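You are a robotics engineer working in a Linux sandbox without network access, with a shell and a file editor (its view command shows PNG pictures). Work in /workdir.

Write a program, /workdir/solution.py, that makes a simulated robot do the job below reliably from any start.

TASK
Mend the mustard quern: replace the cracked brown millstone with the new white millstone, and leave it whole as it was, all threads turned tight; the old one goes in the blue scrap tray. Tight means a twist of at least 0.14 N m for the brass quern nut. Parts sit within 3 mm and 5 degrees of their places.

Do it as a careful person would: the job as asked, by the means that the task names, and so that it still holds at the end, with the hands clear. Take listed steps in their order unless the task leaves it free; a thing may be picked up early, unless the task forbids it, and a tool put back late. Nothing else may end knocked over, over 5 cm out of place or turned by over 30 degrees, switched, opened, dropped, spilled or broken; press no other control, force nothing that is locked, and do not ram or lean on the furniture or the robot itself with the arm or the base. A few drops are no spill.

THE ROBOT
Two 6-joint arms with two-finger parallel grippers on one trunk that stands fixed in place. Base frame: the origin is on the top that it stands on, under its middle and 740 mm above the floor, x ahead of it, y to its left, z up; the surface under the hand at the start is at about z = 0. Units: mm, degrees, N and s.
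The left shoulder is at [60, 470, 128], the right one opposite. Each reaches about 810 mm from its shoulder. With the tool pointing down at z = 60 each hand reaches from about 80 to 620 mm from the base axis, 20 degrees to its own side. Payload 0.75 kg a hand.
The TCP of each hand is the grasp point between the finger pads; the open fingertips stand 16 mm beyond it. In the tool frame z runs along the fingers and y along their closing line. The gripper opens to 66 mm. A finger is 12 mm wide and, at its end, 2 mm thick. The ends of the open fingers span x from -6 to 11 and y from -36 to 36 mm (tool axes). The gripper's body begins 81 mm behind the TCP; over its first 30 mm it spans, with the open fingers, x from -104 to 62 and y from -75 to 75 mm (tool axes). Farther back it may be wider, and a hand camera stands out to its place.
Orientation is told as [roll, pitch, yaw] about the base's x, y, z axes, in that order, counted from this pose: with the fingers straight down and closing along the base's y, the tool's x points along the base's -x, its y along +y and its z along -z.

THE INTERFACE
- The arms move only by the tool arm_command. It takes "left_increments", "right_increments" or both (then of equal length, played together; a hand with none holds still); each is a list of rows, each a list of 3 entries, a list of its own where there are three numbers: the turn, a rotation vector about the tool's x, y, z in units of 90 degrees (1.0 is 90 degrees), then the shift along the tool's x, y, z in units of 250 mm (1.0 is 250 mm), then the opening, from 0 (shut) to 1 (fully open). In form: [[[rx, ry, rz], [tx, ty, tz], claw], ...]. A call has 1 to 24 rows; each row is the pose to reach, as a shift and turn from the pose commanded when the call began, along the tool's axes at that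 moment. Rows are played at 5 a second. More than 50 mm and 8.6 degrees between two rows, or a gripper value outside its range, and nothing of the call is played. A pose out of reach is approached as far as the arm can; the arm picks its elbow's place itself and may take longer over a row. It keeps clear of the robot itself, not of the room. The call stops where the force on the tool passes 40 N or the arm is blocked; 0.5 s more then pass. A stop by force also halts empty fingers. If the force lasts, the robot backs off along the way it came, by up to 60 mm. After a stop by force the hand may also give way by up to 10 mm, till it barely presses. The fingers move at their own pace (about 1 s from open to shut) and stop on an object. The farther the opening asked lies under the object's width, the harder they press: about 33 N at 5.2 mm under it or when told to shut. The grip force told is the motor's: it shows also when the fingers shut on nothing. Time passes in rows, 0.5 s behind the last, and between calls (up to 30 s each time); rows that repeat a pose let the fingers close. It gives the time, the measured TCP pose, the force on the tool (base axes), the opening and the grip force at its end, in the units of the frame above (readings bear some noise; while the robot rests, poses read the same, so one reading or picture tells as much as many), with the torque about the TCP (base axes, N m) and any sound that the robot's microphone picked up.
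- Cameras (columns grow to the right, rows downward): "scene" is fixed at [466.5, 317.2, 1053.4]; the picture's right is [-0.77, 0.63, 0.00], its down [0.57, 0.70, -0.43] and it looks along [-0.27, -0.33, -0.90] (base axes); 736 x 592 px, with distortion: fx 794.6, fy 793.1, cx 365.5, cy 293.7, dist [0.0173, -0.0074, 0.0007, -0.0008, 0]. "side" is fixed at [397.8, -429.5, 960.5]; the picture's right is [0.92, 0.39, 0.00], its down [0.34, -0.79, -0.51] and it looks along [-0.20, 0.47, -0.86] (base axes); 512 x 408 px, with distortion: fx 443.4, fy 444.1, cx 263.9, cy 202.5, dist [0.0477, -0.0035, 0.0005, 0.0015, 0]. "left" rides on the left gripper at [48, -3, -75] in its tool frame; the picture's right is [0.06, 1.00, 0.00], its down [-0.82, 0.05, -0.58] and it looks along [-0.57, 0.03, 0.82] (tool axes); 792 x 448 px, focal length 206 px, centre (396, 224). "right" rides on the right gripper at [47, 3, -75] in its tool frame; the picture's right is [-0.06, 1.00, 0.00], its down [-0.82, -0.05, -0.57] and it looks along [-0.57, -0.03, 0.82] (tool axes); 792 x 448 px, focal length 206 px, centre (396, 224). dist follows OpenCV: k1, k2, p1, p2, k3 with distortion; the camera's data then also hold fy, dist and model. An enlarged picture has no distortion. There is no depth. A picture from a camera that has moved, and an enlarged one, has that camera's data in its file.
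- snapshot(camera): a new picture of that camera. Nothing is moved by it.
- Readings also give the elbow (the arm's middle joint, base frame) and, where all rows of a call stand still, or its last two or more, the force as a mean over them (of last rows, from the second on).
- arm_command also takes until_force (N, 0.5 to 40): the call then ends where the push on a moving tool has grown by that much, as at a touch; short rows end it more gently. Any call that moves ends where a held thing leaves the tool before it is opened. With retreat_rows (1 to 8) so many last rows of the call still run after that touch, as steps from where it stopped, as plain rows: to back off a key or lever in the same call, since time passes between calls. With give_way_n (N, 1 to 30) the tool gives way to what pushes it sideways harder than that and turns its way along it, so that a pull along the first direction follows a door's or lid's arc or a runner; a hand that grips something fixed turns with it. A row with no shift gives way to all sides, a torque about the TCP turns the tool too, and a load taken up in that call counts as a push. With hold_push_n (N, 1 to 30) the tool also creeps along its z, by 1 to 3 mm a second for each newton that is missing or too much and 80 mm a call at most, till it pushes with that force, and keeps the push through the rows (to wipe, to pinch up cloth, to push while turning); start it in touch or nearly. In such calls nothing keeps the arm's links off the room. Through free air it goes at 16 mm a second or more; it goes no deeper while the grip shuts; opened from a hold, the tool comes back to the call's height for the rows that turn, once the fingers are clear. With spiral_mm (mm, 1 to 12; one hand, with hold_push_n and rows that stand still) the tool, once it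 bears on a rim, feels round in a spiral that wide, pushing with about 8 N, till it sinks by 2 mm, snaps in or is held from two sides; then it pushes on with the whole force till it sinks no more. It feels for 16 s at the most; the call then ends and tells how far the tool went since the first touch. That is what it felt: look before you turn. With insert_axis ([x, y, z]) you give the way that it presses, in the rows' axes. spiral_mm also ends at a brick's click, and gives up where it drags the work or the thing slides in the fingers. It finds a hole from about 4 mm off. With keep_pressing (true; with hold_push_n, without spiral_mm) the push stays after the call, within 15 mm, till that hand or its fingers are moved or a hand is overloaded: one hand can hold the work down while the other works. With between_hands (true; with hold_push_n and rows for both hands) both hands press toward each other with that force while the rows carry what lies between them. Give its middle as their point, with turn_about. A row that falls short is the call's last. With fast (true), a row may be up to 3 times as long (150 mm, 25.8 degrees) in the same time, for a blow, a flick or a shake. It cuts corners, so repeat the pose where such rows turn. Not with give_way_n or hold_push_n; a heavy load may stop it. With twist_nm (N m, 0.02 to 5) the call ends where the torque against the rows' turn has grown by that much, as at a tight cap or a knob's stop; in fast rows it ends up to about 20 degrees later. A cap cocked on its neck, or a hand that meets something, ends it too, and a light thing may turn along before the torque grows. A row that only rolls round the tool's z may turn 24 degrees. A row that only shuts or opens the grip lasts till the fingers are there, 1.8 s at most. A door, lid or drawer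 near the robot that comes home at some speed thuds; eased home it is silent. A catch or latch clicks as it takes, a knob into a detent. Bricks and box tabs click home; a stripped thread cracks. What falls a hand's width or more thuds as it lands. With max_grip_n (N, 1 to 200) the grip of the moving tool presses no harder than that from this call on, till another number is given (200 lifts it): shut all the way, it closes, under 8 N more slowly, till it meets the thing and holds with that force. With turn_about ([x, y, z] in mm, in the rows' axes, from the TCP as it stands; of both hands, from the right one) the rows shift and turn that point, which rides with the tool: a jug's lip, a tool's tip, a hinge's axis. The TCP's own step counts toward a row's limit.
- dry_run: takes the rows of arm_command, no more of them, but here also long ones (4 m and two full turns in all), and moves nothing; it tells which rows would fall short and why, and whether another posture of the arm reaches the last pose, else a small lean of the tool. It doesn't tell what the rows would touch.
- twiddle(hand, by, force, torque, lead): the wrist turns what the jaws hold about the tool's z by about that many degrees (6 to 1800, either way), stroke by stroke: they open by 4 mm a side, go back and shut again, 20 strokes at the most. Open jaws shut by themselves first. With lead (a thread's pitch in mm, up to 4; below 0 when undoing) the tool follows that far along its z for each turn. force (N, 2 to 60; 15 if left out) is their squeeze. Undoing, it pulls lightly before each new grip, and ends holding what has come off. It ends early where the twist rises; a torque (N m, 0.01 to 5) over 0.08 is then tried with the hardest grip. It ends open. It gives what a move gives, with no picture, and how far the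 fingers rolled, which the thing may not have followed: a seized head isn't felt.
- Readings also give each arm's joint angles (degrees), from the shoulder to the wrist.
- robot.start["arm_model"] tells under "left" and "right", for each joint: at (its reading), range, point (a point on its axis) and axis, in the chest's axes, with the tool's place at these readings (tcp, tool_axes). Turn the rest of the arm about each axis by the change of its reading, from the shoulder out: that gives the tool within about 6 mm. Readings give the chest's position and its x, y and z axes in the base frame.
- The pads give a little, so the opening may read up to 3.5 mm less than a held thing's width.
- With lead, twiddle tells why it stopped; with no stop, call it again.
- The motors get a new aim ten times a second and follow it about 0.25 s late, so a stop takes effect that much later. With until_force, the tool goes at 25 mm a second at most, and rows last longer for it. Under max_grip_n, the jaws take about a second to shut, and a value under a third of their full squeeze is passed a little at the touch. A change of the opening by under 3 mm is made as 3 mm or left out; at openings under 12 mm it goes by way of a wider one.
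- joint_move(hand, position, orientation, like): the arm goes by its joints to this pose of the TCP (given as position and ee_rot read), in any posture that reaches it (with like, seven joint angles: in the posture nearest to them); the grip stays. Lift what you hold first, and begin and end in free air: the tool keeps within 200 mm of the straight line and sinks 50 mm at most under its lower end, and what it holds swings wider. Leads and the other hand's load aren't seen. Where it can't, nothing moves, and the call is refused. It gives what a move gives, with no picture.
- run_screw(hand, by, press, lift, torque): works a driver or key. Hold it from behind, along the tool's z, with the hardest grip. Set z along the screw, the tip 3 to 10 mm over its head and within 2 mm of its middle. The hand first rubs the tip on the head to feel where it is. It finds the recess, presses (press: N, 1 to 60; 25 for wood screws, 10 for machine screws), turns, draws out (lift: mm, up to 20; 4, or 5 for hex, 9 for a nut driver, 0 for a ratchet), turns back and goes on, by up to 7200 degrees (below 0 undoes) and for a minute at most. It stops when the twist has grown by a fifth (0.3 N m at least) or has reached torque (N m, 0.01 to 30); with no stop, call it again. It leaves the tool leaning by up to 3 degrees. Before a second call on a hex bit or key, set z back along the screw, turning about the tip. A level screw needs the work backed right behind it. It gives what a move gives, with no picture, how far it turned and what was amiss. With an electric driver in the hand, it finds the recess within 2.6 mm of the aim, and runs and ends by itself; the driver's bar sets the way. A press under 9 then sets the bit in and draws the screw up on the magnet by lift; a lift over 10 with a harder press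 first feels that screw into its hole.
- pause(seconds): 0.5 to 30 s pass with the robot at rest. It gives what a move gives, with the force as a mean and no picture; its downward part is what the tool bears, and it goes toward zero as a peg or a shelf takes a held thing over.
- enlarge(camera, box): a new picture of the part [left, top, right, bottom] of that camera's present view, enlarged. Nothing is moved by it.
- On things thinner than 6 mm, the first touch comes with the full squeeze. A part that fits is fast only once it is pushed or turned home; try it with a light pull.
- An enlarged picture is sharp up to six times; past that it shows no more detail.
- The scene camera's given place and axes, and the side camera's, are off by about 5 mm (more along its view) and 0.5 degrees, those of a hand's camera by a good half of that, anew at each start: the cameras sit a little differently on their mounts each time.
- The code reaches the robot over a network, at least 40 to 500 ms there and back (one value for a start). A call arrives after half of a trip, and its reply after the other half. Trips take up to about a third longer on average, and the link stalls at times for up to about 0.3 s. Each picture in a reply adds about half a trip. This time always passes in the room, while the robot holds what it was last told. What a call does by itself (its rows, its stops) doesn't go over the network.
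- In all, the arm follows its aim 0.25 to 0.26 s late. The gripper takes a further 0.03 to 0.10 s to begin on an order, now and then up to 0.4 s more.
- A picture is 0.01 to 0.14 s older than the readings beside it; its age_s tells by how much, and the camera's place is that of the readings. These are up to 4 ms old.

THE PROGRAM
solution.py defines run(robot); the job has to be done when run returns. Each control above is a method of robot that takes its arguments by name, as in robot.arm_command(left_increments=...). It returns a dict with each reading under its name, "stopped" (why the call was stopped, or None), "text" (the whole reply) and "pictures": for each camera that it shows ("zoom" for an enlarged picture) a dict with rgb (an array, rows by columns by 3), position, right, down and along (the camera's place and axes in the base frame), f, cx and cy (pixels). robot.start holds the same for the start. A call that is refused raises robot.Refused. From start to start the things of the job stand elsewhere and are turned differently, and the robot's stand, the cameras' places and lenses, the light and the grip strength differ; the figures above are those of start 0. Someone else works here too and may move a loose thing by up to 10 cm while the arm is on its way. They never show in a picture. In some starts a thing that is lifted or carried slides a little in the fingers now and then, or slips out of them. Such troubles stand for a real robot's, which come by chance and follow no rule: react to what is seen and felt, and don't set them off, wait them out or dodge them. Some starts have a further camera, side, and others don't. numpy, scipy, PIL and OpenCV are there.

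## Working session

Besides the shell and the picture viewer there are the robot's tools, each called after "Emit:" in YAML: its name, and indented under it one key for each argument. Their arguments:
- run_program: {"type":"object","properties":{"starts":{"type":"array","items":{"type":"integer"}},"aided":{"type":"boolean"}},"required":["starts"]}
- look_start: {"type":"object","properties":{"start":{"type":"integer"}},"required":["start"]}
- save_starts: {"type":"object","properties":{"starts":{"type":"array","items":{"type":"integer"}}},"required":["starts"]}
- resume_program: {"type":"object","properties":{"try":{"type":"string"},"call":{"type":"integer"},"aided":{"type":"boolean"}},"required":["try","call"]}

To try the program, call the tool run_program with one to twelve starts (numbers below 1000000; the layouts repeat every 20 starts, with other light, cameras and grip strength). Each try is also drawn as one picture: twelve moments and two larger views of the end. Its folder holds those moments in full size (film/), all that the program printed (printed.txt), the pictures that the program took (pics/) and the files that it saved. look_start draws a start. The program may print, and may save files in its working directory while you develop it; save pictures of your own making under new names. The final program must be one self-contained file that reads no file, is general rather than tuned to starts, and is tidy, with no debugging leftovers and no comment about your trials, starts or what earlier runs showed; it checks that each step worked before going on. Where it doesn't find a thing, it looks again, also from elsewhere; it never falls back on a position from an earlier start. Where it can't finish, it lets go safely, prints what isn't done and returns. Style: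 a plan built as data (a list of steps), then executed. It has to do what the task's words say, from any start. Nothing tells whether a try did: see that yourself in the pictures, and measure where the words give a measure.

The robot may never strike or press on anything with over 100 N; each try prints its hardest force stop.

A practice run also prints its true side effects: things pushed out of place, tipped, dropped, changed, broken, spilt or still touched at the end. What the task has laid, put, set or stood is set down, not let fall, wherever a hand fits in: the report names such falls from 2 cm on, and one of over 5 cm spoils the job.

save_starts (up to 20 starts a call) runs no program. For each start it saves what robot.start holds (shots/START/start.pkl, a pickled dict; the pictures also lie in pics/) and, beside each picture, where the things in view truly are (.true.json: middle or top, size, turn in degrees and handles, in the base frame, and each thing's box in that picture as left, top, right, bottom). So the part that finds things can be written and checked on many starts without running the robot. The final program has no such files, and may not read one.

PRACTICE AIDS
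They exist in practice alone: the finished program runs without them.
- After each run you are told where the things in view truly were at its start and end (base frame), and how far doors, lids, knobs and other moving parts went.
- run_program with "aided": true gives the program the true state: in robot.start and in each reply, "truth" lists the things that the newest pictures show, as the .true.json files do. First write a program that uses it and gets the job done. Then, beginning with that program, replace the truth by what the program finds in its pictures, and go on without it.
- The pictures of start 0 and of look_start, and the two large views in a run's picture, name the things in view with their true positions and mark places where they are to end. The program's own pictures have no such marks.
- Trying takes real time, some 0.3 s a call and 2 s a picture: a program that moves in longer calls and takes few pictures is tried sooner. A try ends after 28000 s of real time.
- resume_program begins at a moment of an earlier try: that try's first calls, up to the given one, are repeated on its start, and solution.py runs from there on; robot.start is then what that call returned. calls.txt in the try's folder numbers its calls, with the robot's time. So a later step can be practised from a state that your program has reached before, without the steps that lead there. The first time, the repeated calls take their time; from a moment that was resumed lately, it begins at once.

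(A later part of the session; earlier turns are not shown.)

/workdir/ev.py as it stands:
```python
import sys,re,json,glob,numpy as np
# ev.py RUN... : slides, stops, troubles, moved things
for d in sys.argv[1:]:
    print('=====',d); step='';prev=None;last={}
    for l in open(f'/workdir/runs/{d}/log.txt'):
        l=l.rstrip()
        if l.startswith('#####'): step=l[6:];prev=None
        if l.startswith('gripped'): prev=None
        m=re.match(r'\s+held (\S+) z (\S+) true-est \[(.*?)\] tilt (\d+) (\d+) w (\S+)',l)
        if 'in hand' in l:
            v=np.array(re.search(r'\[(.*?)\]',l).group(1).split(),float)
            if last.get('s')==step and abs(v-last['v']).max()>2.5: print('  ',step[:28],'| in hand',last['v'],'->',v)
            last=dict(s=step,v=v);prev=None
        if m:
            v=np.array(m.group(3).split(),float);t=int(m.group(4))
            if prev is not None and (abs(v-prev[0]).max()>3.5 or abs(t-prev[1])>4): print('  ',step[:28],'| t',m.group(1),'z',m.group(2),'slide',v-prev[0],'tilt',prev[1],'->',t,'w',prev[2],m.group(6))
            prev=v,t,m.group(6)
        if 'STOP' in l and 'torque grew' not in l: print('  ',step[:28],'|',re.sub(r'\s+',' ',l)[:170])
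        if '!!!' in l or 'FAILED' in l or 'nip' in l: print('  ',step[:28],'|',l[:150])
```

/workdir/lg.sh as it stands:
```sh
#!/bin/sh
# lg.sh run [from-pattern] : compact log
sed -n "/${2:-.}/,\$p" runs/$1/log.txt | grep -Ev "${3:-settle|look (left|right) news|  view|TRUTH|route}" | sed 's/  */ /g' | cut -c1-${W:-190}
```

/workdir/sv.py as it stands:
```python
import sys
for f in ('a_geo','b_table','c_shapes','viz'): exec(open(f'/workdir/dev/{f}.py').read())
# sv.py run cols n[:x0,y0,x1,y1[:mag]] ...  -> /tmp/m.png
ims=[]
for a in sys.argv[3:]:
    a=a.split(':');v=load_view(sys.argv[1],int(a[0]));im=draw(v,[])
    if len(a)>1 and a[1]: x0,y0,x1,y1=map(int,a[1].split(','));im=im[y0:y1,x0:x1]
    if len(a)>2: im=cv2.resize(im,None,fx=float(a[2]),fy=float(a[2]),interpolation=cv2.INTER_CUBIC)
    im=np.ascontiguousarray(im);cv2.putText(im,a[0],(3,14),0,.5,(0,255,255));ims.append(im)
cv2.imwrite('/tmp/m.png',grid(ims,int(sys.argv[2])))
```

```bash
cd /workdir; cat dev/a_geo.py dev/b_table.py dev/d_kin.py
```

```text
"""Replace the cracked millstone of the mustard quern.

The scene camera maps the table's grain and finds the things on it. The hand cameras locate
themselves on that map, which calibrates the arms, and measure every part before it is gripped
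and again in the fingers. The job itself is the list that make_plan() returns.
"""
from contextlib import suppress
from itertools import accumulate

import cv2
import numpy as np
from scipy.optimize import least_squares
from scipy.spatial.transform import Rotation

# ---------------------------------------------------------------- geometry

X, Y, Z = np.eye(3)
DOWN = np.diag([-1.0, 1.0, -1.0])
norm = np.linalg.norm


def turn(vector):
    """Rotation matrix of a rotation vector in degrees."""
    return cv2.Rodrigues(np.radians(np.asarray(vector, float)))[0]


def turn_of(matrix):
    """Rotation vector in degrees of a rotation matrix or a pose."""
    return Rotation.from_matrix(matrix[:3, :3]).as_rotvec(degrees=True)


def pose(place=(0, 0, 0), axes=None):
    result = np.eye(4)
    result[:3, 3] = place
    if axes is not None:
        result[:3, :3] = axes
    return result


def inverse(frame):
    return pose(-frame[:3, :3].T @ frame[:3, 3], frame[:3, :3].T)


def carry(frame, points):
    """Points given in a frame, in that frame's parent."""
    return np.asarray(points, float) @ frame[:3, :3].T + frame[:3, 3]


def moved(frame, shift=(0, 0, 0), vector=(0, 0, 0)):
    """The frame shifted, and turned about its own origin, both in its parent's axes."""
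    return pose(frame[:3, 3] + shift, turn(vector) @ frame[:3, :3])


def gap(start, end):
    """Shift and turn that lead from one frame to another, in their parent's axes."""
    return end[:3, 3] - start[:3, 3], turn_of(end[:3, :3] @ start[:3, :3].T)


def between(start, end, share):
    shift, vector = gap(start, end)
    return moved(start, shift * share, vector * share)


def heading(degrees):
    return np.array([np.cos(np.radians(degrees)), np.sin(np.radians(degrees)), 0.0])


def bearing(vector):
    return float(np.degrees(np.arctan2(vector[1], vector[0])))


def wrap(degrees, period=360.0):
    return (degrees + period / 2) % period - period / 2


def tilt_of(frame):
    return float(np.degrees(np.arccos(np.clip(frame[2, 2], -1, 1))))


def upright(place, yaw=0.0):
    return pose(place, turn(Z * yaw))


def pointing_down(place, yaw=0.0):
    return pose(place, turn(Z * yaw) @ DOWN)


def blur(image, sigma):
    return cv2.GaussianBlur(np.asarray(image, np.float32), (0, 0), sigma)


def disc(radius):
    size = 2 * int(round(radius)) + 1
    return cv2.getStructuringElement(cv2.MORPH_ELLIPSE, (size, size))


def sample(image, pixels):
    """Bilinear samples of an image; zero outside it."""
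    pixels = np.asarray(pixels, np.float32)
    grid = pixels if pixels.ndim == 3 else pixels[None]
    values = cv2.remap(image, grid[..., 0], grid[..., 1], cv2.INTER_LINEAR)
    return values if pixels.ndim == 3 else values[0]


class View:
    """A picture with its camera; frame is the camera's pose (right, down, along)."""

    def __init__(self, picture):
        self.rgb = np.asarray(picture["rgb"], np.float32)
        axes = np.array([picture["right"], picture["down"], picture["along"]], float).T
        self.frame = pose(picture["position"], Rotation.from_matrix(axes).as_matrix())
        self.focal = np.array([picture["f"], picture.get("fy", picture["f"])], float)
        self.centre = np.array([picture["cx"], picture["cy"]], float) - 0.5
        self.dist = np.array(picture.get("dist", np.zeros(5)), float)
        self.size = np.array(self.rgb.shape[1::-1])
        self.clear = np.ones(self.rgb.shape[:2], np.float32)

    @property
    def place(self):
        return self.frame[:3, 3]

    def project(self, points, frame=None):
        local = carry(inverse(self.frame if frame is None else frame), points)
        depth = np.maximum(local[..., 2], 1e-3)
        x, y = np.clip(local[..., 0] / depth, -20, 20), np.clip(local[..., 1] / depth, -20, 20)
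        if self.dist.any():
            k1, k2, p1, p2, k3 = self.dist
            r = np.minimum(x * x + y * y, 1.5)
            gain = 1 + r * (k1 + r * (k2 + r * k3))
            x, y = (x * gain + 2 * p1 * x * y + p2 * (r + 2 * x * x),
                    y * gain + 2 * p2 * x * y + p1 * (r + 2 * y * y))
        return np.stack([x, y], -1) * self.focal + self.centre

    def inside(self, pixels, margin=0):
        return np.all((pixels >= margin) & (pixels <= self.size - 1 - margin), axis=-1)

    def hide(self, points):
        """Mark what lies behind a convex body as not seen."""
        cv2.fillConvexPoly(self.clear, cv2.convexHull(self.project(points).astype(np.int32)), 0)

    def scale_at(self, point):
        """Pixels to the millimetre at a point."""
        return self.focal[0] / max(float((point - self.place) @ self.frame[:3, 2]), 1.0)


# ---------------------------------------------------------------- the table's grain

def tint(rgb):
    """Log ratios red/green and blue/green, which do not change with the brightness."""
    logs = np.log(rgb + 6.0)
    return np.stack([logs[..., 0] - logs[..., 1], logs[..., 2] - logs[..., 1]], -1)


def table_colour(view):
    """The table's colour in a picture: that of the commonest green."""
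    rgb = blur(view.rgb, 2)[::3, ::3].reshape(-1, 3)
    tints = tint(rgb)
    green = (rgb[:, 1] > 45) & (tints.sum(1) < -0.22) & (tints.max(1) < 0.12) & (tints.min(1) > -0.75)
    if green.sum() < 50:
        return np.array([90.0, 130.0, 105.0])
    middle = np.median(tints[green], axis=0)
    for _ in range(3):
        near = green & (norm(tints - middle, axis=1) < 0.12)
        if near.sum() < 25:
            return np.median(rgb[green], axis=0)
        middle = tints[near].mean(0)
    return np.median(rgb[near], axis=0)


def table_mask(view, colour):
    rgb = blur(view.rgb, 1.2)
    change = tint(rgb) - tint(colour)
    return ((norm(change, axis=-1) < 0.2) & (change.sum(-1) < 0.25)
            & (rgb[..., 1] > 0.35 * colour[1])).astype(np.float32) * view.clear


class TableMap:
    """The grain of the table top from above, one cell to the millimetre."""

    LOW, HIGH = np.array([-200, -620]), np.array([720, 620])
    PATCH = 24

    def __init__(self):
        x, y = np.meshgrid(*(np.arange(a, b, dtype=float) for a, b in zip(self.LOW, self.HIGH)), indexing="ij")
        self.points = np.stack([x, y, np.zeros_like(x)], -1)
        self.total = np.zeros(x.shape, np.float32)
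        self.weight = np.zeros(x.shape, np.float32)

    def flatten(self, view, mask):
        """The picture's grain laid on the map, and how much each cell of it can be trusted."""
        pixels = view.project(self.points).astype(np.float32)
        across = np.gradient(pixels, axis=0), np.gradient(pixels, axis=1)
        area = np.abs(across[0][..., 0] * across[1][..., 1] - across[0][..., 1] * across[1][..., 0])
        detail = area / (np.sqrt((across[0] ** 2).sum(-1) + (across[1] ** 2).sum(-1)) + 1e-6)
        seen = ((sample(mask, pixels) > 0.99) & (detail > 0.22)).astype(np.uint8)
        seen = cv2.erode(cv2.morphologyEx(seen, cv2.MORPH_CLOSE, disc(2)), disc(5)).astype(np.float32)
        light = np.log(view.rgb @ np.float32([0.3, 0.45, 0.25]) + 5)
        light = np.where(area > 3, sample(blur(light, 1.0), pixels), sample(light, pixels))
        grain = (blur(light * seen, 1.1) / (blur(seen, 1.1) + 1e-4)
                 - blur(light * seen, 4) / (blur(seen, 4) + 1e-4)) * seen
        grain /= np.sqrt(blur(grain ** 2, 6) / (blur(seen, 6) + 1e-4) + 2e-5)
        return np.clip(grain, -2.5, 2.5), seen * np.minimum(area, 3)

    def add(self, view):
        grain, trust = self.flatten(view, table_mask(view, table_colour(view)))
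        self.total += grain * trust
        self.weight += trust

    def matches(self, grain, trust, reach, spacing):
        """Rows of (cell in the picture, cell on the map, likeness) for patches of the grain."""
        known = self.total / (self.weight + 1e-6)
        half, found = self.PATCH, []
        share = cv2.blur(((trust > 0) & (self.weight > 0)).astype(np.float32), (2 * half, 2 * half))
        edge = half + reach
        for i in range(edge, grain.shape[0] - edge, spacing):
            for j in range(edge, grain.shape[1] - edge, spacing):
                if share[i, j] < 0.4:
                    continue
                patch = grain[i - half:i + half, j - half:j + half]
                power = patch ** 2
                score = cv2.matchTemplate(known[i - edge:i + edge, j - edge:j + edge], patch, cv2.TM_CCORR)
                score /= power.sum() + 1e-6
                a, b = np.unravel_index(np.argmax(score), score.shape)
                if min(a, b) == 0 or max(a, b) == 2 * reach or score[a, b] < 0.2:
                    continue
                shift = np.array([a + peak_offset(*score[a - 1:a + 2, b]), b + peak_offset(*score[a, b - 1:b + 2])])
                cells = np.arange(-half, half)
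                middle = np.array([i, j]) + np.array([power.sum(1) @ cells, power.sum(0) @ cells]) / power.sum()
                found.append([*middle, *(middle + shift - reach), score[a, b]])
        return np.array(found).reshape(-1, 5)

    def locate(self, view, reach):
        """Correct view.frame by the grain. Returns the fit's information matrix, or None."""
        mask, guess, information = table_mask(view, table_colour(view)), view.frame, None
        for _ in range(6):
            found = self.matches(*self.flatten(view, mask), reach, 20)
            keep = None
            if len(found) >= 10:
                keep = cv2.findHomography(found[:, :2], found[:, 2:4], cv2.RANSAC,
                                          2.5 if reach > 8 else 1.2, maxIters=20000)[1]
            if keep is None or keep.sum() < 10:
                break
            found = found[keep.ravel() > 0]
            ground = np.zeros((len(found), 1))
            pixels = view.project(np.hstack([found[:, :2] + self.LOW, ground]))
            points = np.hstack([found[:, 2:4] + self.LOW, ground])
            rays = np.hstack([(pixels - view.centre) / view.focal, ground + 1])

            def misfit(change):
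                frame = moved(view.frame, change[:3], change[3:])
                along = rays @ frame[:3, :3].T
                hits = frame[:3, 3] - along * (frame[2, 3] / np.minimum(along[:, 2:], -1e-3))
                return ((hits - points)[:, :2] * (np.minimum(found[:, 4:], 0.8) / 0.6) ** 2).ravel()

            fit = least_squares(misfit, np.zeros(6), loss="soft_l1", f_scale=0.3)
            view.frame = moved(view.frame, fit.x[:3], fit.x[3:])
            travel = np.median(norm(found[:, 2:4] - found[:, :2], axis=1))
            if travel < 1.0 and keep.mean() > 0.5:
                information = fit.jac.T @ fit.jac / (6 * max(np.mean(fit.fun ** 2), 0.01))
                self.last = (len(found), keep.mean(), np.sqrt(np.mean(fit.fun ** 2)), np.median(found[:, 4]))  # DEV
                break
            reach = 20 if reach > 20 else 6
        if information is None:
            view.frame = guess
        return information


def peak_offset(before, at, after):
    """Where a parabola through three neighbouring values peaks."""
    return np.clip(0.5 * (before - after) / np.minimum(before - 2 * at + after, -1e-9), -0.5, 0.5)


# ---------------------------------------------------------------- kinematics and calibration

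JOINTS = [0, 1, 3, 4, 5, 6]


class Chain:
    """The nominal kinematics of one arm, from the robot's own arm model; mirrored joints are counted like the others."""

    def __init__(self, start, side):
        model = start["arm_model"][side]
        chest = np.array(start["chest position"], float)
        self.sense = np.where([True, False, False, True, False, True], np.sign(model["axis"][0][2]), 1.0)
        self.at = np.array(model["at"], float)[JOINTS] * self.sense
        self.limits = np.array(model["range"], float)[JOINTS]
        self.points = np.array(model["point"], float)[JOINTS] + chest
        self.axes = unit(np.array(model["axis"], float)[JOINTS]) * self.sense[:, None]
        self.tool = pose(model["tcp"] + chest, Rotation.from_matrix(np.array(model["tool_axes"]).T).as_matrix())
        self.twists = np.zeros((6, 4, 4))
        self.twists[:, :3, :3] = np.cross(np.eye(3), self.axes[:, None])
        self.twists[:, :3, 3] = np.cross(self.points, self.axes)
        self.shoulder = self.points[1]
        self.reach = norm(np.diff(self.points[[1, 2, 4]], axis=0), axis=1).sum()
        self.hand = norm(self.tool[:3, 3] - self.points[4])

    def solve(self, angles):
        """The tool's pose, and each joint's point and axis."""
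        changes = np.radians(angles - self.at)[:, None, None]
        steps = np.eye(4) + np.sin(changes) * self.twists + (1 - np.cos(changes)) * self.twists @ self.twists
        frames = np.array(list(accumulate(steps, np.matmul)))
        points = (frames[:, :3, :3] @ self.points[..., None])[..., 0] + frames[:, :3, 3]
        return frames[-1] @ self.tool, points, (frames[:, :3, :3] @ self.axes[..., None])[..., 0]

    def jacobian(self, angles):
        tool, points, axes = self.solve(angles)
        return tool, np.vstack([np.radians(np.cross(axes, tool[:3, 3] - points)).T, axes.T])

    def levers(self, angles):
        """How far the tool hangs out from each joint's axis, in units of 300 mm."""
        return np.degrees(self.jacobian(angles)[1][2]) / -300

    def invert(self, goal, angles, model=None):
        """Joint angles near the given ones that reach the goal, or None; model may correct the tool's pose."""
        angles = np.array(angles, float)
        for _ in range(25):
            tool, jacobian = self.jacobian(angles)
            error = np.concatenate(gap(model(angles) if model else tool, goal))
            if norm(error) < 0.02:
                return angles
            step = np.linalg.solve(jacobian.T @ jacobian + 1e-4 * np.eye(6), jacobian.T @ error)
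            angles += step * min(1.0, 25 / np.abs(step).max())
        return None

    def allows(self, angles):
        return (angles is not None and bool(np.all(np.abs(angles - self.limits.mean(1)) < np.ptp(self.limits, axis=1) / 2 - 4))
                and angles[2] > 22 and angles[4] > 12)


class Calibration:
    """Where a hand truly is on the table map for given joint readings: a Kalman filter over the
    joints' zero errors, their sag, the hand camera's seat and the map's offset and scale."""

    SPREAD = np.array([1.5, 1, 1, 3, 3, 3, 0.4, 0.4, 0.6, 0.3, 0.3, 0.3, 7, 7, 1, 0.5, 0.4, 0.4, 0.5, 0.5, 0.8])
    NOISE = np.array([0.35, 0.35, 0.35, 0.09, 0.09, 0.09])

    def __init__(self, chain, mount):
        self.chain, self.mount = chain, mount
        self.state, self.covariance = np.zeros(len(self.SPREAD)), np.diag(self.SPREAD ** 2)
        self.rest = np.zeros(3), np.zeros(3)
        self.sightings = 0

    def model(self, angles, load, state):
        levers, errors = self.chain.levers(angles), state[:6].copy()
        errors[1:3] += levers[1:3] * (state[16:18] + load * state[18:20])
        errors[3:5] += levers[3:5] * load * state[20]
        tool = self.chain.solve(angles + errors)[0]
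        tool[:3, 3] = (tool[:3, 3] + state[12:15]) * (1 + state[15] / 100)
        return tool

    def seat(self, state):
        return pose(state[6:9], turn(state[9:12])) @ self.mount

    def tool(self, angles, load):
        return moved(self.model(angles, load, self.state), *self.rest)

    def camera(self, angles, load):
        return self.tool(angles, load) @ self.seat(self.state)

    def angles_for(self, goal, angles, load):
        """The joint readings at which the hand is truly at the goal, or None."""
        return self.chain.invert(goal, angles, lambda trial: self.tool(trial, load))

    def learn(self, angles, load, camera, information):
        """Take in one located picture. A picture that contradicts the others is refused."""
        def misfit(state):
            return np.concatenate(gap(self.model(angles, load, state) @ self.seat(state), camera))

        noise, state = np.linalg.inv(information) + np.diag(self.NOISE ** 2), self.state
        for _ in range(3):
            error = misfit(state)
            slopes = np.stack([(error - misfit(state + step)) * 100 for step in np.eye(len(state)) / 100], 1)
            news = error + slopes @ (state - self.state)
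            weight = np.linalg.inv(slopes @ self.covariance @ slopes.T + noise)
            gain = self.covariance @ slopes.T @ weight
            state = self.state + gain @ news
        self.news = news, news @ weight @ news  # DEV
        if news @ weight @ news > 400:
            return False
        self.state, self.covariance = state, self.covariance - gain @ slopes @ self.covariance
        floor = np.diag(self.NOISE ** 2)
        left = floor @ np.linalg.solve(noise, misfit(state))
        modelled = self.model(angles, load, state)
        seen = moved(modelled @ self.seat(state), left[:3], left[3:]) @ inverse(self.seat(state))
        self.rest = gap(modelled, seen)
        self.sightings += 1
        return True
```

```bash
cd /workdir; cat dev/c_shapes.py
```

```text
# ---------------------------------------------------------------- shapes and their outlines

def unit(vectors):
    return vectors / np.maximum(norm(vectors, axis=-1, keepdims=True), 1e-9)


def circle(radius, height, middle=(0.0, 0.0), spacing=2.5):
    """Points and tangents of a level circle."""
    angles = np.linspace(0, 2 * np.pi, max(12, int(2 * np.pi * radius / spacing)), endpoint=False)
    out = np.stack([np.cos(angles), np.sin(angles), 0 * angles], 1)
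    return out * radius + [*middle, height], np.cross(Z, out)


def line(start, end, spacing=2.5):
    start, end = np.asarray(start, float), np.asarray(end, float)
    count = max(2, int(norm(end - start) / spacing))
    shares = (np.arange(count)[:, None] + 0.5) / count
    return start + shares * (end - start), np.tile(unit(end - start), (count, 1))


def rod_flanks(start, end, radius, eye, spacing=2.5):
    """The two outlines of a round rod as seen from the eye."""
    start, end = np.asarray(start, float), np.asarray(end, float)
    axis = unit(end - start)
    toward = eye - start - axis * ((eye - start) @ axis)
    if norm(toward) < 1.5 * radius:
        return []
    share = radius / norm(toward)
    front, side = unit(toward) * share, np.cross(axis, unit(toward)) * np.sqrt(1 - share ** 2)
    return [line(start + radius * (front + s * side), end + radius * (front + s * side), spacing) for s in (-1, 1)]


class Turned:
    """A solid of revolution about z, standing on z = 0.

    section: its outline as (radius, height); rims: the circles that show as edges;
    walls: (radius, from, to) of the cylinders whose flanks show.
    """

    CELL = 0.25

    def __init__(self, section, rims, walls, spacing=2.5):
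        self.section = np.array(section, float)
        self.rims, self.walls, self.spacing = rims, walls, spacing
        self.radius, self.height = self.section.max(0)
        grid = np.zeros((np.array([self.height, self.radius]) / self.CELL).astype(int) + 9, np.uint8)
        cv2.fillPoly(grid, [np.round(self.section / self.CELL + [0, 4]).astype(np.int32)], 1)
        self.solid = cv2.erode(grid, disc(2)) > 0

    def contains(self, points):
        column = np.minimum(norm(points[..., :2], axis=-1) / self.CELL + 0.5, self.solid.shape[1] - 1)
        row = np.clip(points[..., 2] / self.CELL + 4.5, 0, self.solid.shape[0] - 1)
        return self.solid[row.astype(int), column.astype(int)]

    def outlines(self, eye):
        curves = [circle(radius, height, spacing=self.spacing) for radius, height in self.rims]
        for radius, low, high in self.walls:
            curves += rod_flanks(Z * low, Z * high, radius, eye, self.spacing)
        return curves


class Stone(Turned):
    """A millstone: a disc with a black hub and six feed holes."""

    def __init__(self):
        super().__init__([(5, 0), (50, 0), (50, 26), (14, 26), (14, 42), (5, 42)],
                         [(50, 0), (50, 26), (14, 26), (14, 42), (5, 42)], [(50, 0, 26), (14, 26, 42)])

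    def outlines(self, eye):
        return super().outlines(eye) + [circle(4, 26, 21 * heading(a)[:2]) for a in range(0, 360, 60)]


class Wheel(Turned):
    """The hand wheel: hub, rim, three spokes and a knob that lies on +x."""

    RIM, TUBE, LEVEL, KNOB, TOP = 50.5, 4.0, 29.5, 6.5, 64.0

    def __init__(self):
        super().__init__([(4.5, 0), (14, 0), (14, 36), (4.5, 36)], [(14, 36), (4.5, 36)], [(14, 0, 36)])
        self.radius, self.height = self.RIM + self.KNOB, self.TOP

    def contains(self, points):
        rim = np.hypot(norm(points[..., :2], axis=-1) - self.RIM, points[..., 2] - self.LEVEL) < self.TUBE - 0.5
        knob = ((np.hypot(points[..., 0] - self.RIM, points[..., 1]) < self.KNOB - 0.5)
                & (points[..., 2] > self.LEVEL) & (points[..., 2] < self.TOP - 0.5))
        return super().contains(points) | rim | knob

    def outlines(self, eye):
        middles, along = circle(self.RIM, self.LEVEL)
        across = unit(np.cross(along, eye - middles))
        curves = [(middles + s * self.TUBE * across, along) for s in (-1, 1)]
        for angle in (0, 120, 240):
            curves += rod_flanks(heading(angle) * 16 + Z * self.LEVEL, heading(angle) * 46 + Z * self.LEVEL, 2.5, eye)
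        curves += rod_flanks([self.RIM, 0, 37], [self.RIM, 0, self.TOP - 2], self.KNOB, eye)
        return curves + super().outlines(eye)


class Tray:
    """The scrap tray, longer along x than along y."""

    HALF, OBLONG, FLOOR, WALL = 70.0, 10.0, 4.0, 3.0
    radius, height = 104.0, 30.0

    def contains(self, points):
        out = np.maximum(np.abs(points[..., 0]) - self.OBLONG, np.abs(points[..., 1]))
        return (out < self.HALF - 0.5) & (points[..., 2] < np.where(out > self.HALF - self.WALL, self.height - 1, 0))

    def outlines(self, eye):
        curves = []
        for half, height in ((self.HALF, self.height), (self.HALF - self.WALL, self.height), (self.HALF, 0)):
            long, side = half + self.OBLONG, self.HALF - 14
            for s in (-1, 1):
                curves.append(line([-side - self.OBLONG, s * half, height], [side + self.OBLONG, s * half, height], 4))
                curves.append(line([s * long, -side, height], [s * long, side, height], 4))
        return curves


class Leaflet:
    """The instruction card, which stands like a roof with its front toward +x."""

    DEPTH, HALF, HEIGHT = 96.0, 210.0, 265.0

    @classmethod
    def on_front(cls, across, up):
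        return np.stack([cls.DEPTH * (1 - up), cls.HALF * across, cls.HEIGHT * up], -1)

    @classmethod
    def distance(cls, points):
        slope = np.abs(points[..., 0]) * cls.HEIGHT + (points[..., 2] - cls.HEIGHT) * cls.DEPTH
        return np.max([slope / np.hypot(cls.DEPTH, cls.HEIGHT), np.abs(points[..., 1]) - cls.HALF,
                       points[..., 2] - cls.HEIGHT], axis=0)


class Fingers:
    """The two fingers at one opening, in the tool's frame."""

    def __init__(self, opening):
        self.half = opening / 2

    def contains(self, points):
        return np.zeros(points.shape[:-1], bool)

    def corners(self, side):
        """One finger's outline as the hand camera sees it, from the root of its pad round the tip."""
        corners = np.array([[-12.7, 0, -50], [-1.2, 0, 15.5], [8.8, 0, 15.5], [8.8, 2, 15.5], [19.3, 18.4, -30]])
        return (corners + Y * self.half) * [1, side, 1]

    def outlines(self, eye):
        return [line(corners[i], corners[i + 1], spacing) for corners in (self.corners(-1), self.corners(1))
                for i, spacing in ((0, 2.0), (1, 0.7), (3, 2.0))]

    def free_sight(self, view, tool):
        """The pixels of a hand camera's picture that the gripper does not cover."""
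        clear = np.ones(view.rgb.shape[:2], np.uint8)
        for side in (-1, 1):
            root = np.array([[24, 24, -34], [28, 50, -46], [28, 150, -60], [-100, 150, -80], [-40, 0, -80]])
            corners = np.vstack([self.corners(side), (root + Y * self.half) * [1, side, 1]])
            cv2.fillPoly(clear, [view.project(carry(tool, corners)).astype(np.int32)], 0)
        return cv2.erode(clear, disc(2 + view.focal[0] / 200)).astype(np.float32)


STONE, WHEEL, TRAY = Stone(), Wheel(), Tray()
COVER = Turned([(51, 0), (54.5, 0), (54.5, 45), (21, 45), (21, 60.5), (35.3, 75.8), (32.2, 75.8), (17.8, 60.8),
                (17.8, 42), (51, 42)],
               [(54.5, 0), (54.5, 45), (21, 45), (35.3, 75.8), (32.2, 75.6), (17.8, 60.8)], [(54.5, 0, 45)])
NUT = Turned([(4, 0), (13.5, 0), (13.5, 14), (4, 14)], [(13.2, 0.2), (13.6, 13.7), (4.2, 13.7)], [(13.4, 0, 14)], 1.0)
BASE = Turned([(0, 0), (80, 0), (80, 6), (68, 6), (66, 35), (50, 35), (50, 48), (4, 48), (4, 136), (0, 136)],
              [(80, 6), (66, 35), (50, 48), (3.5, 136)], [(4, 48, 134)], 2.0)


def hidden(points, eye, shape, frame):
    """Which points the shape at that frame hides from the eye."""
    back = inverse(frame)
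    points, eye = carry(back, points), carry(back, eye)
    steps = np.concatenate([np.arange(1.0, 12, 1.0), np.arange(12, 170, 2.0)])
    return shape.contains(points[:, None] + unit(eye - points)[:, None] * steps[:, None]).any(1)


class EdgeProbe:
    """The edge strength of one picture along the normals of a shape's outlines."""

    STEP = 0.5

    def __init__(self, view, shape, frame, others, reach):
        curves = shape.outlines(carry(inverse(frame), view.place))
        points = carry(frame, np.vstack([c[0] for c in curves]))
        tangents = np.vstack([c[1] for c in curves]) @ frame[:3, :3].T
        pixels = view.project(points)
        keep = view.inside(pixels, 4) & (sample(view.clear, pixels) > 0.99)
        for other, where in [(shape, frame), *others]:
            keep[keep] = ~hidden(points[keep], view.place, other, where)
        self.count = int(keep.sum())
        if not self.count:
            return
        points, pixels = points[keep], pixels[keep]
        self.group = np.concatenate([np.full(len(c[0]), i) for i, c in enumerate(curves)])[keep]  # DEV
        self.points, self.pixels = points, pixels  # DEV
        along = unit(view.project(points + 0.1 * tangents[keep]) - pixels)
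        normals = np.stack([-along[:, 1], along[:, 0]], 1)
        self.normals = normals  # DEV
        slopes = np.stack([((view.project(points + 0.1 * axis) - pixels) * normals).sum(1) * 10
                           for axis in (X, Y, Z)], 1)
        self.jacobian = np.hstack([slopes, np.radians(np.cross(points - frame[:3, 3], slopes))])
        self.scale = view.scale_at(points.mean(0))
        span = int((reach * self.scale + 3) / self.STEP)
        self.offsets = np.arange(-span, span + 1) * self.STEP
        spots = pixels[:, None] + normals[:, None] * self.offsets[:, None]
        soft = blur(np.sqrt(view.rgb + 12), 0.8)
        rise = sum(sample(soft, spots + (normals + s * along)[:, None]) - sample(soft, spots - (normals - s * along)[:, None])
                   for s in (-1.5, 0, 1.5)) / 3
        strength = np.sqrt((rise ** 2).sum(-1) + 2 * ((rise - rise.mean(-1, keepdims=True)) ** 2).sum(-1))
        strength *= view.inside(spots, 3) & (sample(view.clear, spots) > 0.99)
        before, at, after = strength[:, :-2], strength[:, 1:-1], strength[:, 2:]
        self.peaks = self.offsets[1:-1] + self.STEP * peak_offset(before, at, after)
        self.worth = np.where((at > before) & (at >= after) & (at > 0.35), at / (at + 1.5), 0.0)

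    def support(self, changes, width):
        """How much edge lies under the outlines for each of several small changes of the pose."""
        table = cv2.dilate(self.worth.astype(np.float32), np.ones((1, 2 * int(width * self.scale) + 1)))
        table = cv2.GaussianBlur(table, (0, 1), max(1.0, width * self.scale))
        columns = np.round((changes @ self.jacobian.T - self.offsets[1]) / self.STEP).astype(int)
        return table[np.arange(self.count), np.clip(columns, 0, table.shape[1] - 1)].sum(1)

    def pulls(self, change, width):
        """For each outline point: the offset of the edge it belongs to, and a weight."""
        sigma = max(width * self.scale, 0.8)
        expected = self.jacobian @ change
        weights = self.worth ** 2 * np.exp(-0.5 * ((self.peaks - expected[:, None]) / sigma) ** 2)
        best = weights.argmax(1)
        rows = np.arange(self.count)
        near = (np.abs(self.peaks[rows, best] - expected) < 1.5 * sigma) & (self.worth[rows, best] > 0)
        return self.peaks[rows, best], weights[rows, best] / (0.3 + (0.25 * self.scale) ** 2), near


def fit_outline(shape, frame, views, freedom, others=(), reach=4.0):
    """Move a shape till its outlines lie on the pictures' edges.

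    freedom: how far each of x, y, z and the turns about them may be off (mm, degrees).
    Returns the frame and the share of its visible outline that lies on an edge.
    """
    freedom, start, share = np.maximum(np.array(freedom, float), 1e-3), frame, 0.0
    for attempt, widths in enumerate(((1.2, 0.9, 0.7), (0.9, 0.7, 0.5, 0.5), (0.5, 0.4, 0.4))):
        probes = [EdgeProbe(view, shape, frame, others, reach + 2 if attempt == 0 else 2.5) for view in views]
        probes = [probe for probe in probes if probe.count >= 15]
        if not probes:
            return start, 0.0
        so_far, change = np.concatenate(gap(start, frame)), np.zeros(6)
        if attempt == 0:
            trials = np.random.default_rng(0).uniform(-1, 1, (3000, 6)) * np.minimum(freedom, reach)
            trials[0] = 0
            change = trials[np.argmax(sum(probe.support(trials, 0.8) for probe in probes))]
        for width in np.repeat(widths, 3):
            normal, right, hits = np.diag(freedom ** -2), -so_far / freedom ** 2, []
            for probe in probes:
                offsets, weights, near = probe.pulls(change, width)
                normal = normal + probe.jacobian.T @ (probe.jacobian * weights[:, None])
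                right = right + probe.jacobian.T @ (offsets * weights)
                hits.append(near)
            change = np.linalg.solve(normal, right)
        frame, share = moved(frame, change[:3], change[3:]), float(np.concatenate(hits).mean())
    return frame, share
```

Emit:
run_program:
  starts: [8,11,21]
  aided: true

```text
start 8: the program ran to its end; ended at 836 s after 330 calls; force stops 0; side effects: none; picture: runs/025_start8/film.png
truly, at the start (base frame, mm): new white millstone middle [308.0, 224.0, 21.0], turned -36.0 degrees; yellow stone cover middle [168.0, 20.0, 73.0], turned -90.0 degrees; red hand wheel middle [168.0, 19.0, 122.0], turned -90.0 degrees; brass quern nut middle [168.0, 20.0, 133.0], turned -90.0 degrees; cracked brown millstone middle [168.0, 20.0, 69.0], turned -90.0 degrees; quern scrap top [293.0, -185.0, 4.0], turned -76.0 degrees; blue scrap tray middle [293.0, -185.0, 15.0], turned -76.0 degrees; quern leaflet middle [536.0, -33.0, 133.0], turned -100.0 degrees
truly, at the end (base frame, mm): new white millstone middle [308.0, 224.0, 21.0], turned -36.0 degrees; yellow stone cover middle [168.0, 20.0, 73.0], turned -90.0 degrees; red hand wheel middle [168.0, 19.0, 122.0], turned -90.0 degrees; brass quern nut middle [129.0, 200.0, 7.0], turned 155.0 degrees; cracked brown millstone middle [168.0, 20.0, 69.0], turned -90.0 degrees; quern scrap top [293.0, -185.0, 4.0], turned -76.0 degrees; blue scrap tray middle [293.0, -185.0, 15.0], turned -76.0 degrees
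take the hand wheel off: the hand did not get to the hand wheel
take the hand wheel off: the hand did not get to the hand wheel
take the hand wheel off: the hand did not get to the hand wheel
take the hand wheel off: the hand did not get to the hand wheel
take the hand wheel off: the hand did not get to the hand wheel
Not done: take the hand wheel off; take the cover off; put the cracked millstone in the scrap tray; put the white millstone on; put the cover back; put the hand wheel back; start the nut on its thread; turn the nut tight; take the hands away

start 11: the program ran to its end; ended at 643 s after 293 calls; force stops 0; side effects: none; picture: runs/025_start11/film.png
truly, at the start (base frame, mm): new white millstone middle [212.0, 221.0, 21.0], turned -50.0 degrees; yellow stone cover middle [268.0, -80.0, 73.0], turned -90.0 degrees; red hand wheel middle [268.0, -81.0, 122.0], turned -90.0 degrees; brass quern nut middle [268.0, -80.0, 133.0], turned -90.0 degrees; cracked brown millstone middle [268.0, -80.0, 69.0], turned -90.0 degrees; quern scrap top [230.0, -239.0, 4.0], turned -95.0 degrees; blue scrap tray middle [230.0, -239.0, 15.0], turned -95.0 degrees; quern leaflet middle [565.0, -31.0, 133.0], turned -76.0 degrees
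truly, at the end (base frame, mm): new white millstone middle [268.0, -80.0, 69.0], turned -89.0 degrees; yellow stone cover middle [268.0, -81.0, 73.0], turned -90.0 degrees; red hand wheel middle [268.0, -82.0, 122.0], turned -90.0 degrees; brass quern nut middle [268.0, -80.0, 133.0], turned -32.0 degrees; cracked brown millstone middle [229.0, -241.0, 25.0], turned -120.0 degrees; quern scrap top [230.0, -239.0, 4.0], turned -95.0 degrees; blue scrap tray middle [230.0, -239.0, 15.0], turned -95.0 degrees
The quern is mended.

start 21: the program ran to its end; ended at 691 s after 299 calls; force stops 1, the hardest at 48 N; side effects: none; picture: runs/025_start21/film.png
truly, at the start (base frame, mm): new white millstone middle [349.0, 152.0, 21.0], turned -33.0 degrees; yellow stone cover middle [268.0, -80.0, 73.0], turned -90.0 degrees; red hand wheel middle [268.0, -81.0, 122.0], turned -90.0 degrees; brass quern nut middle [268.0, -80.0, 133.0], turned -90.0 degrees; cracked brown millstone middle [268.0, -80.0, 69.0], turned -90.0 degrees; quern scrap top [312.0, -268.0, 4.0], turned -67.0 degrees; blue scrap tray middle [312.0, -268.0, 15.0], turned -67.0 degrees; quern leaflet middle [579.0, -53.0, 133.0], turned -99.0 degrees
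truly, at the end (base frame, mm): new white millstone middle [268.0, -80.0, 69.0], turned -31.0 degrees; yellow stone cover middle [268.0, -80.0, 73.0], turned -91.0 degrees; red hand wheel middle [268.0, -81.0, 122.0], turned -90.0 degrees; brass quern nut middle [268.0, -80.0, 133.0], turned -98.0 degrees; cracked brown millstone middle [314.0, -266.0, 25.0], turned -120.0 degrees; quern scrap top [312.0, -268.0, 4.0], turned -67.0 degrees; blue scrap tray middle [312.0, -268.0, 15.0], turned -67.0 degrees
The quern is mended.
```

```bash
cd /workdir; ./lg.sh 025_start8 | head -70; python3 ev.py 025_start11 025_start21
```

```text
seat left [ 2.51 1.62 -4.62] [-0. 0. 0.] 0.96
seat right [ 2.59 1.52 -1.59] [ 0. 0. -0.] 1.0
##### look over the table
leaflet [-266. 230. 0.] 0.0 0.53683656
leaflet [536. -36. 0.] 170.0 1.0888302
 spot hand wheel [168.25 18.83 90. ] 0.0 0.69
 spot white millstone [308.28 222.15 0. ] 0.0 1.0
 spot scrap tray [ 291.32 -184.47 0. ] 0.0 0.94
== STATE 1 call 7
##### measure the quern
 knob [-0.88 -0.43 1.84]
 quern [167.97 19.11 125.59] 0.85 [167.78 18.87 89.65] -90.39 0.7 -146.51 73.49
== STATE 2 call 18
##### unscrew the nut
 nut seen [ 1.1 1.08 128.11] 126.0 0.86
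pulled 0.5 55.8 tool [168.01 19.57 147.22] w 25.1 29.0 F [ -0.1 -0.1 -11.5] [-0.27, 0.05, -0.03] 
pulled 0.2 65.6 tool [167.91 18.88 147.12] w 25.2 28.7 F [ 1. -0.3 -15.2] [-0.24, 0.05, -0.05] 
pulled 0.1 75.3 tool [167.71 18.98 148.11] w 25.2 28.4 F [ 0. 0.5 -14.3] [-0.22, 0.12, -0.04] 
pulled 0.1 85.5 tool [168.01 18.97 148.42] w 25.2 29.1 F [ 0.9 -1.6 -15.7] [-0.19, 0.0, -0.03] 
pulled 0.2 95.3 tool [167.41 18.28 149.13] w 25.1 29.3 F [ 1.3 -3.8 -16.2] [-0.19, 0.09, -0.07] 
pulled 0.1 105.3 tool [168.01 19.07 151.31] w 25.2 29.5 F [ 0.6 0.9 -14.6] [-0.24, 0.07, -0.04] 
pulled 0.1 115.2 tool [167.71 18.77 150.51] w 25.2 28.7 F [ -0.5 -2.7 -17.4] [-0.24, 0.1, -0.06] 
pulled 0.1 125.2 tool [167.31 17.87 151.32] w 25.1 28.6 F [ 0.4 -3.7 -12.8] [-0.25, 0.06, -0.07] 
pulled 0.1 135.0 tool [167.41 17.87 152.82] w 25.1 29.4 F [ 1.7 -4.8 -6.9] [-0.16, 0.01, -0.06] 
pulled 1.0 136.1 tool [167.91 18.46 153.71] w 25.1 29.2 F [ 0.7 -2.9 -16.9] [-0.19, 0.0, -0.06] 
pulled 3.4 145.8 tool [167.51 19.36 156.5 ] w 25.2 29.5 F [-1. 3.4 -2. ] [-0.13, 0.02, 0.01] 
pulled 8.9 146.8 tool [167.31 19.25 161.99] w 25.2 29.5 F [-0.8 2.2 -2.7] [-0.12, -0.01, 0.04] 
 held 149.3 z 193 true-est [0. 1. 0.] tilt 2 0 w 25.1
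 low res [-0.07 -0.21 20.24] 0.35 0.97
 in hand brass nut [ 0.48 -0.08 19.74] [-3.89 1.42 0.05] 1.0
== STATE 3 call 73
##### lay the nut aside
 spot white millstone [308.09 221.62 0. ] 0.0 1.0
 spot scrap tray [ 290.9 -183.81 0. ] 0.0 0.94
 spot chosen [130. 200. 0.] 66.33 30.92
 held 156.4 z 173 true-est [0. 0. 0.] tilt 3 5 w 25.1
 held 161.8 z 54 true-est [-1. 1. 0.] tilt 3 0 w 25.1
 held 163.3 z 49 true-est [-2. 0. 0.] tilt 3 0 w 25.1
 low res [-0.07 0.04 20.77] 1.41 0.96
 in hand brass nut [ 0.44 -0.03 19.78] [-0.49 -0.29 -0. ] 0.99
 surface table 1.0
 held 167.2 z 12 true-est [-1. 1. -0.] tilt 3 0 w 25.1
 held 170.6 z -0 true-est [-1. 1. 0.] tilt 0 0 w 25.0
letting go 170.6 tool [130.88 199.69 19.65] w 25.0 29.3 F [ 0.4 -1. 5.7] [0.21, 0.12, 0.02] 
 held 172.3 z -0 true-est [-1. 1. 0.] tilt 0 0 w 40.0
 spot brass nut [131.86 200.71 0. ] 0.0 0.96
 examine brass nut [130.35 199.51 0.06] 150.07 0.0 0.93
== STATE 4 call 85
##### take the hand wheel off
 examine hand wheel [168.85 18.72 89.35] -89.98 0.0 0.7
 knob [0.6 0. 0.49]
 knob [ 0.75 -0.3 0.41]
 knob [ 0.99 -0.1 0.37]
 examine hand wheel [168.76 18.86 89.27] -90.11 0.0 0.71
 knob [0.6 0. 0.52]
 knob [ 0.86 -0.33 0.49]
 knob [ 1.06 -0.25 0.49]
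 examine hand wheel [168.67 18.72 89.44] -90.19 0.0 0.68
 knob [0.6 0. 0.53]
 knob [ 0.81 -0.29 0.49]
 knob [ 1.01 -0.17 0.49]
 examine hand wheel [168.89 18.84 89.16] -90.17 0.0 0.71
 knob [0.6 0. 0.51]
 knob [ 0.86 -0.28 0.48]
 knob [ 1.04 -0.16 0.48]
 examine hand wheel [168.68 18.63 89.55] -89.94 0.0 0.62
 knob [0.6 0. 0.55]
 knob [ 0.83 -0.31 0.44]
 knob [ 1.06 -0.24 0.44]
 examine hand wheel [168.95 18.83 89.08] -90.15 0.0 0.74
===== 025_start11
   put the cracked millstone in | in hand [ 2.48 -0.61 44.35] -> [ 2.67 -0.59 50.76]
   turn the nut tight |   nip 0.04 [-0.02  0.21  0.23  0.33]
===== 025_start21
   put the white millstone on |  STOP 379.4 tool [273.08 -86.6 154.28] w 25.8 33.3 F [ 0.1 -1.9 -2.9] [-0.21, -0.1, -0.02] stopped in row 19 (left hand): the force on the tool passed its limit at 48 N (
   put the white millstone on | in hand [18.82  0.3  42.62] -> [24.08  0.21 38.5 ]
   put the white millstone on | t 394.9 z 48 slide [5. 3. 0.] tilt 0 -> 0 w 25.8 47.5
   start the nut on its thread | t 558.0 z 136 slide [-1.  0.  0.] tilt 1 -> 7 w 25.1 25.1
   turn the nut tight |   nip 0.03 [0.04 0.2  0.2  0.25]
```

```bash
cd /workdir; ./lg.sh 025_start8 "take the hand wheel off" "settle|TRUTH|held" | head -30; ./lg.sh 025_start21 "put the white" "settle|look .* news|  view|route" | head -60
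```

```text
##### take the hand wheel off
 route 0 1 (0, 0, 40) 18.0
 look left news [ 0.21 -0.06 0. 0.02 0.05 0.02] 0.4 [300. 0.99 0.47 0.81] rest [ 0.09 0. -0.03] [0.01 0.03 0.02]
 view 18
 examine hand wheel [168.85 18.72 89.35] -89.98 0.0 0.7
 knob [0.6 0. 0.49]
 route 2 2 (0, 0, 0) 18.0
 look left news [-0.38 0.09 -0.24 -0.05 -0.01 0.02] 1.13 [194. 0.99 0.51 0.72] rest [-0.2 0.01 -0.14] [-0.03 0.01 0.01]
 view 19
 knob [ 0.75 -0.3 0.41]
 route 2 2 (0, 0, 0) 18.0
 look left news [-0.18 0.14 0.06 -0. 0.01 0.02] 0.38 [334. 0.99 0.52 0.76] rest [-0.13 0.08 0.06] [0. 0.01 0.02]
 view 20
 knob [ 0.99 -0.1 0.37]
 route 2 1 (0, 0, 0) 18.0
 look left news [-0.03 0.31 0.09 -0.02 0.02 0.01] 0.65 [306. 1. 0.45 0.8 ] rest [-0.04 0.2 0.07] [-0.01 0.02 0.01]
 view 21
 examine hand wheel [168.76 18.86 89.27] -90.11 0.0 0.71
 knob [0.6 0. 0.52]
 route 1 1 (0, 0, 0) 18.0
 look left news [ 0.1 0.28 -0.33 -0.03 0.04 0. ] 1.13 [200. 0.98 0.5 0.73] rest [-0.03 0.12 -0.24] [-0.01 0.03 0.01]
 view 22
 knob [ 0.86 -0.33 0.49]
 route 1 1 (0, 0, 0) 18.0
 look left news [-0.03 -0.16 0.07 -0.04 0.02 0.02] 0.54 [338. 0.99 0.5 0.77] rest [-0.03 -0.19 0.1 ] [-0.04 0.02 0.02]
 view 23
 knob [ 1.06 -0.25 0.49]
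 route 1 1 (0, 0, 0) 18.0
 look left news [-0.05 -0.16 -0.21 0.01 0.01 -0. ] 0.51 [299. 1. 0.45 0.81] rest [-0.05 -0.1 -0.2 ] [ 0.01 0.01 -0. ]
 view 24
##### put the white millstone on
 spot white millstone [357.63 146.95 0. ] 0.0 0.98
 examine white millstone [354.57 147.6 0.03] 27.16 0.0 0.98
 spot white millstone [357.39 146.46 0. ] 0.0 0.94
 examine white millstone [354.47 147.77 0.21] 27.26 0.0 0.98
 spot white millstone [357.3 146.54 0. ] 0.0 0.94
 examine white millstone [354.44 147.7 0.23] 27.26 0.0 0.98
 reach white millstone [354.42 147.73 0.15] 0.98
 reach white millstone [354.55 147.85 0.28] 0.98
gripped 350.0 tool [353.77 148.52 46.26] w 26.6 32.8 F [ 0.8 -0.5 0.2] [-0.1, -0.13, 0.05] 
 TRUTH NEW 349,152,21 y-33 t0 | COV 466,-394,38 y-150 t0 | WHL 6,-235,32 y-90 t0 | NUT 128,-214,7 y146 t0 | OLD 314,-266,25 y-120 t0 |
 held 352.2 z 28 true-est [-6. 5. -0.] tilt 0 1 w 26.6
 in hand white millstone [18.8 0.14 42.57] [-0.17 0.52 -0. ] 0.99
 held 358.7 z 151 true-est [-6. 6. 0.] tilt 0 0 w 26.6
 in hand white millstone [18.82 0.3 42.62] [-0.09 0.21 -0. ] 0.98
 held 361.7 z 143 true-est [-4. 5. -1.] tilt 0 0 w 26.6
 held 363.3 z 140 true-est [-4. 5. -0.] tilt 0 0 w 26.6
 held 364.9 z 142 true-est [-4. 5. -1.] tilt 0 0 w 26.6
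 held 366.4 z 143 true-est [-4. 5. -0.] tilt 0 0 w 26.6
 held 368.2 z 142 true-est [-3. 5. -0.] tilt 0 0 w 26.6
 held 369.8 z 144 true-est [-4. 5. -0.] tilt 0 0 w 26.6
 held 371.6 z 141 true-est [-4. 5. -0.] tilt 0 0 w 26.6
over 371.6 tool [271.8 -85.41 188.09] w 26.6 32.9 F [-2.9 4.6 -7. ] [-0.14, -0.03, 0.02] 
 TRUTH NEW 268,-81,162 y-30 t0 | COV 466,-394,38 y-150 t0 | WHL 6,-235,32 y-90 t0 | NUT 128,-214,7 y146 t0 | OLD 314,-266,25 y-120 t0 |
 held 374.9 z 129 true-est [-4. 5. -1.] tilt 3 0 w 25.8
lowered 128.3 374.9 tool [272.89 -85.91 175.75] w 25.8 33.2 F [-1.5 2.5 -6.4] [-0.1, -0.01, -0.04] 
 TRUTH NEW 269,-81,149 y-37 t3 | COV 466,-394,38 y-150 t0 | WHL 6,-235,32 y-90 t0 | NUT 128,-214,7 y146 t0 | OLD 314,-266,25 y-120 t0 |
 held 379.4 z 108 true-est [-6. 8. 1.] tilt 4 4 w 25.8
 STOP 379.4 tool [273.08 -86.6 154.28] w 25.8 33.3 F [ 0.1 -1.9 -2.9] [-0.21, -0.1, -0.02] stopped in row 19 (left hand): the force on the tool passed its limit at 48 N (the readings are fro
 in hand white millstone [24.08 0.21 38.5 ] [ 3.81 2.63 -0.04] 0.99
lowered 108.7 379.4 tool [273.37 -86.56 154.91] w 25.8 33.3 F [ 0.1 -1.9 -2.9] [-0.21, -0.1, -0.02] stopped in row 19 (left hand): the force on the tool passed its limit at 48 N (the reading
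 TRUTH NEW 268,-81,130 y-37 t4 | COV 466,-394,38 y-150 t0 | WHL 6,-235,32 y-90 t0 | NUT 128,-214,7 y146 t0 | OLD 314,-266,25 y-120 t0 |
 held 385.9 z 95 true-est [-4. 6. -0.] tilt 1 1 w 25.8
 held 387.1 z 95 true-est [-4. 6. -0.] tilt 1 1 w 25.8
 held 390.8 z 52 true-est [-5. 5. -0.] tilt 2 0 w 25.8
lowered 51.3 390.8 tool [271.8 -84.28 97.64] w 25.8 32.9 F [ 2.4 -4.6 -4.6] [-0.11, 0.0, -0.06] stops so far: 1, the hardest at 48 N
 TRUTH NEW 268,-80,73 y-30 t2 | COV 466,-394,38 y-150 t0 | WHL 6,-235,32 y-90 t0 | NUT 128,-214,7 y146 t0 | OLD 314,-266,25 y-120 t0 |
 held 393.2 z 48 true-est [-5. 5. 0.] tilt 0 0 w 25.8
lowered 46.7 393.2 tool [271.62 -85.24 93.01] w 25.8 33.6 F [-1.2 0.6 1.2] [-0.09, -0.33, 0.1] stops so far: 1, the hardest at 48 N
 TRUTH NEW 268,-81,69 y-31 t0 | COV 466,-394,38 y-150 t0 | WHL 6,-235,32 y-90 t0 | NUT 128,-214,7 y146 t0 | OLD 314,-266,25 y-120 t0 |
letting go 393.2 tool [271.62 -85.24 93.01] w 25.8 33.6 F [-1.2 0.6 1.2] [-0.09, -0.33, 0.1] stops so far: 1, the hardest at 48 N
 TRUTH NEW 268,-81,69 y-31 t0 | COV 466,-394,38 y-150 t0 | WHL 6,-235,32 y-90 t0 | NUT 128,-214,7 y146 t0 | OLD 314,-266,25 y-120 t0 |
 held 394.9 z 48 true-est [0. 8. 0.] tilt 0 0 w 47.5
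 resync [ -1.15 0.32 -13.57] [ 1.49 0.7 -0.14]
 examine white millstone [272.72 -85.11 48.49] 29.38 0.0 0.96
 TRUTH NEW 268,-80,69 y-31 t0 | COV 466,-394,38 y-150 t0 | WHL 6,-235,32 y-90 t0 | NUT 128,-214,7 y146 t0 | OLD 314,-266,25 y-120 t0 |
== STATE 8 call 181
##### put the cover back
 spot cover [ 473.6 -402.53 0. ] 0.0 0.92
 examine cover [ 471.31 -400.59 1.19] -59.97 0.0 0.97
 reach cover [ 471.3 -400.48 1.25] 0.99
 reach cover [ 471.3 -400.23 1.33] 0.95
gripped 424.6 tool [ 474.28 -399.83 73.86] w 25.8 0.1 F [ 0.9 -1.4 -1. ] [0.05, -0.1, -0.04] stops so far: 1, the hardest at 48 N
 TRUTH NEW 268,-80,69 y-31 t0 | COV 466,-394,38 y-150 t0 | WHL 6,-235,32 y-90 t0 | NUT 128,-214,7 y146 t0 | OLD 314,-266,25 y-120 t0 |
 held 426.9 z 30 true-est [-5. 6. -1.] tilt 0 0 w 25.8
 in hand cover [ 3.93 -0.34 72.98] [-0.24 0.97 0. ] 1.0
 held 433.6 z 172 true-est [-6. 6. -4.] tilt 0 0 w 25.8
 held 436.2 z 152 true-est [-7. 6. -4.] tilt 0 0 w 25.8
 in hand cover [ 3.92 -0.29 73.18] [-0.53 0.15 0. ] 0.99
 held 440.5 z 87 true-est [-4. 6. -1.] tilt 1 0 w 25.8
```

```bash
cd /workdir; grep -h "STOP" runs/025_start21/log.txt | cut -c1-600; python3 sv.py runs/025_start8 2 18 19 20 21
```

```text
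  STOP 379.4 tool [273.08 -86.6  154.28] w 25.8 33.3 F [ 0.1 -1.9 -2.9] [-0.21, -0.1, -0.02] stopped in row 19 (left hand): the force on the tool passed its limit at 48 N (the readings are from after the stop); the commanded pose is now the measured one stops so far: 1, the hardest at 48 N stopped in row 19 (left hand): the force on the tool passed its limit at 48 N (the readings are from after the stop); the commanded pose is now the measured one
  STOP 672.1 tool [273.48 -85.11 146.47] w 25.1 33.4 F [-1.5 -1.3 -0.2] [0.06, -0.1, -0.22] stopped in row 20 (right hand): the torque grew by the amount asked; the commanded pose is now the measured one stops so far: 1, the hardest at 48 N stopped in row 20 (right hand): the torque grew by the amount asked; the commanded pose is now the measured one
```

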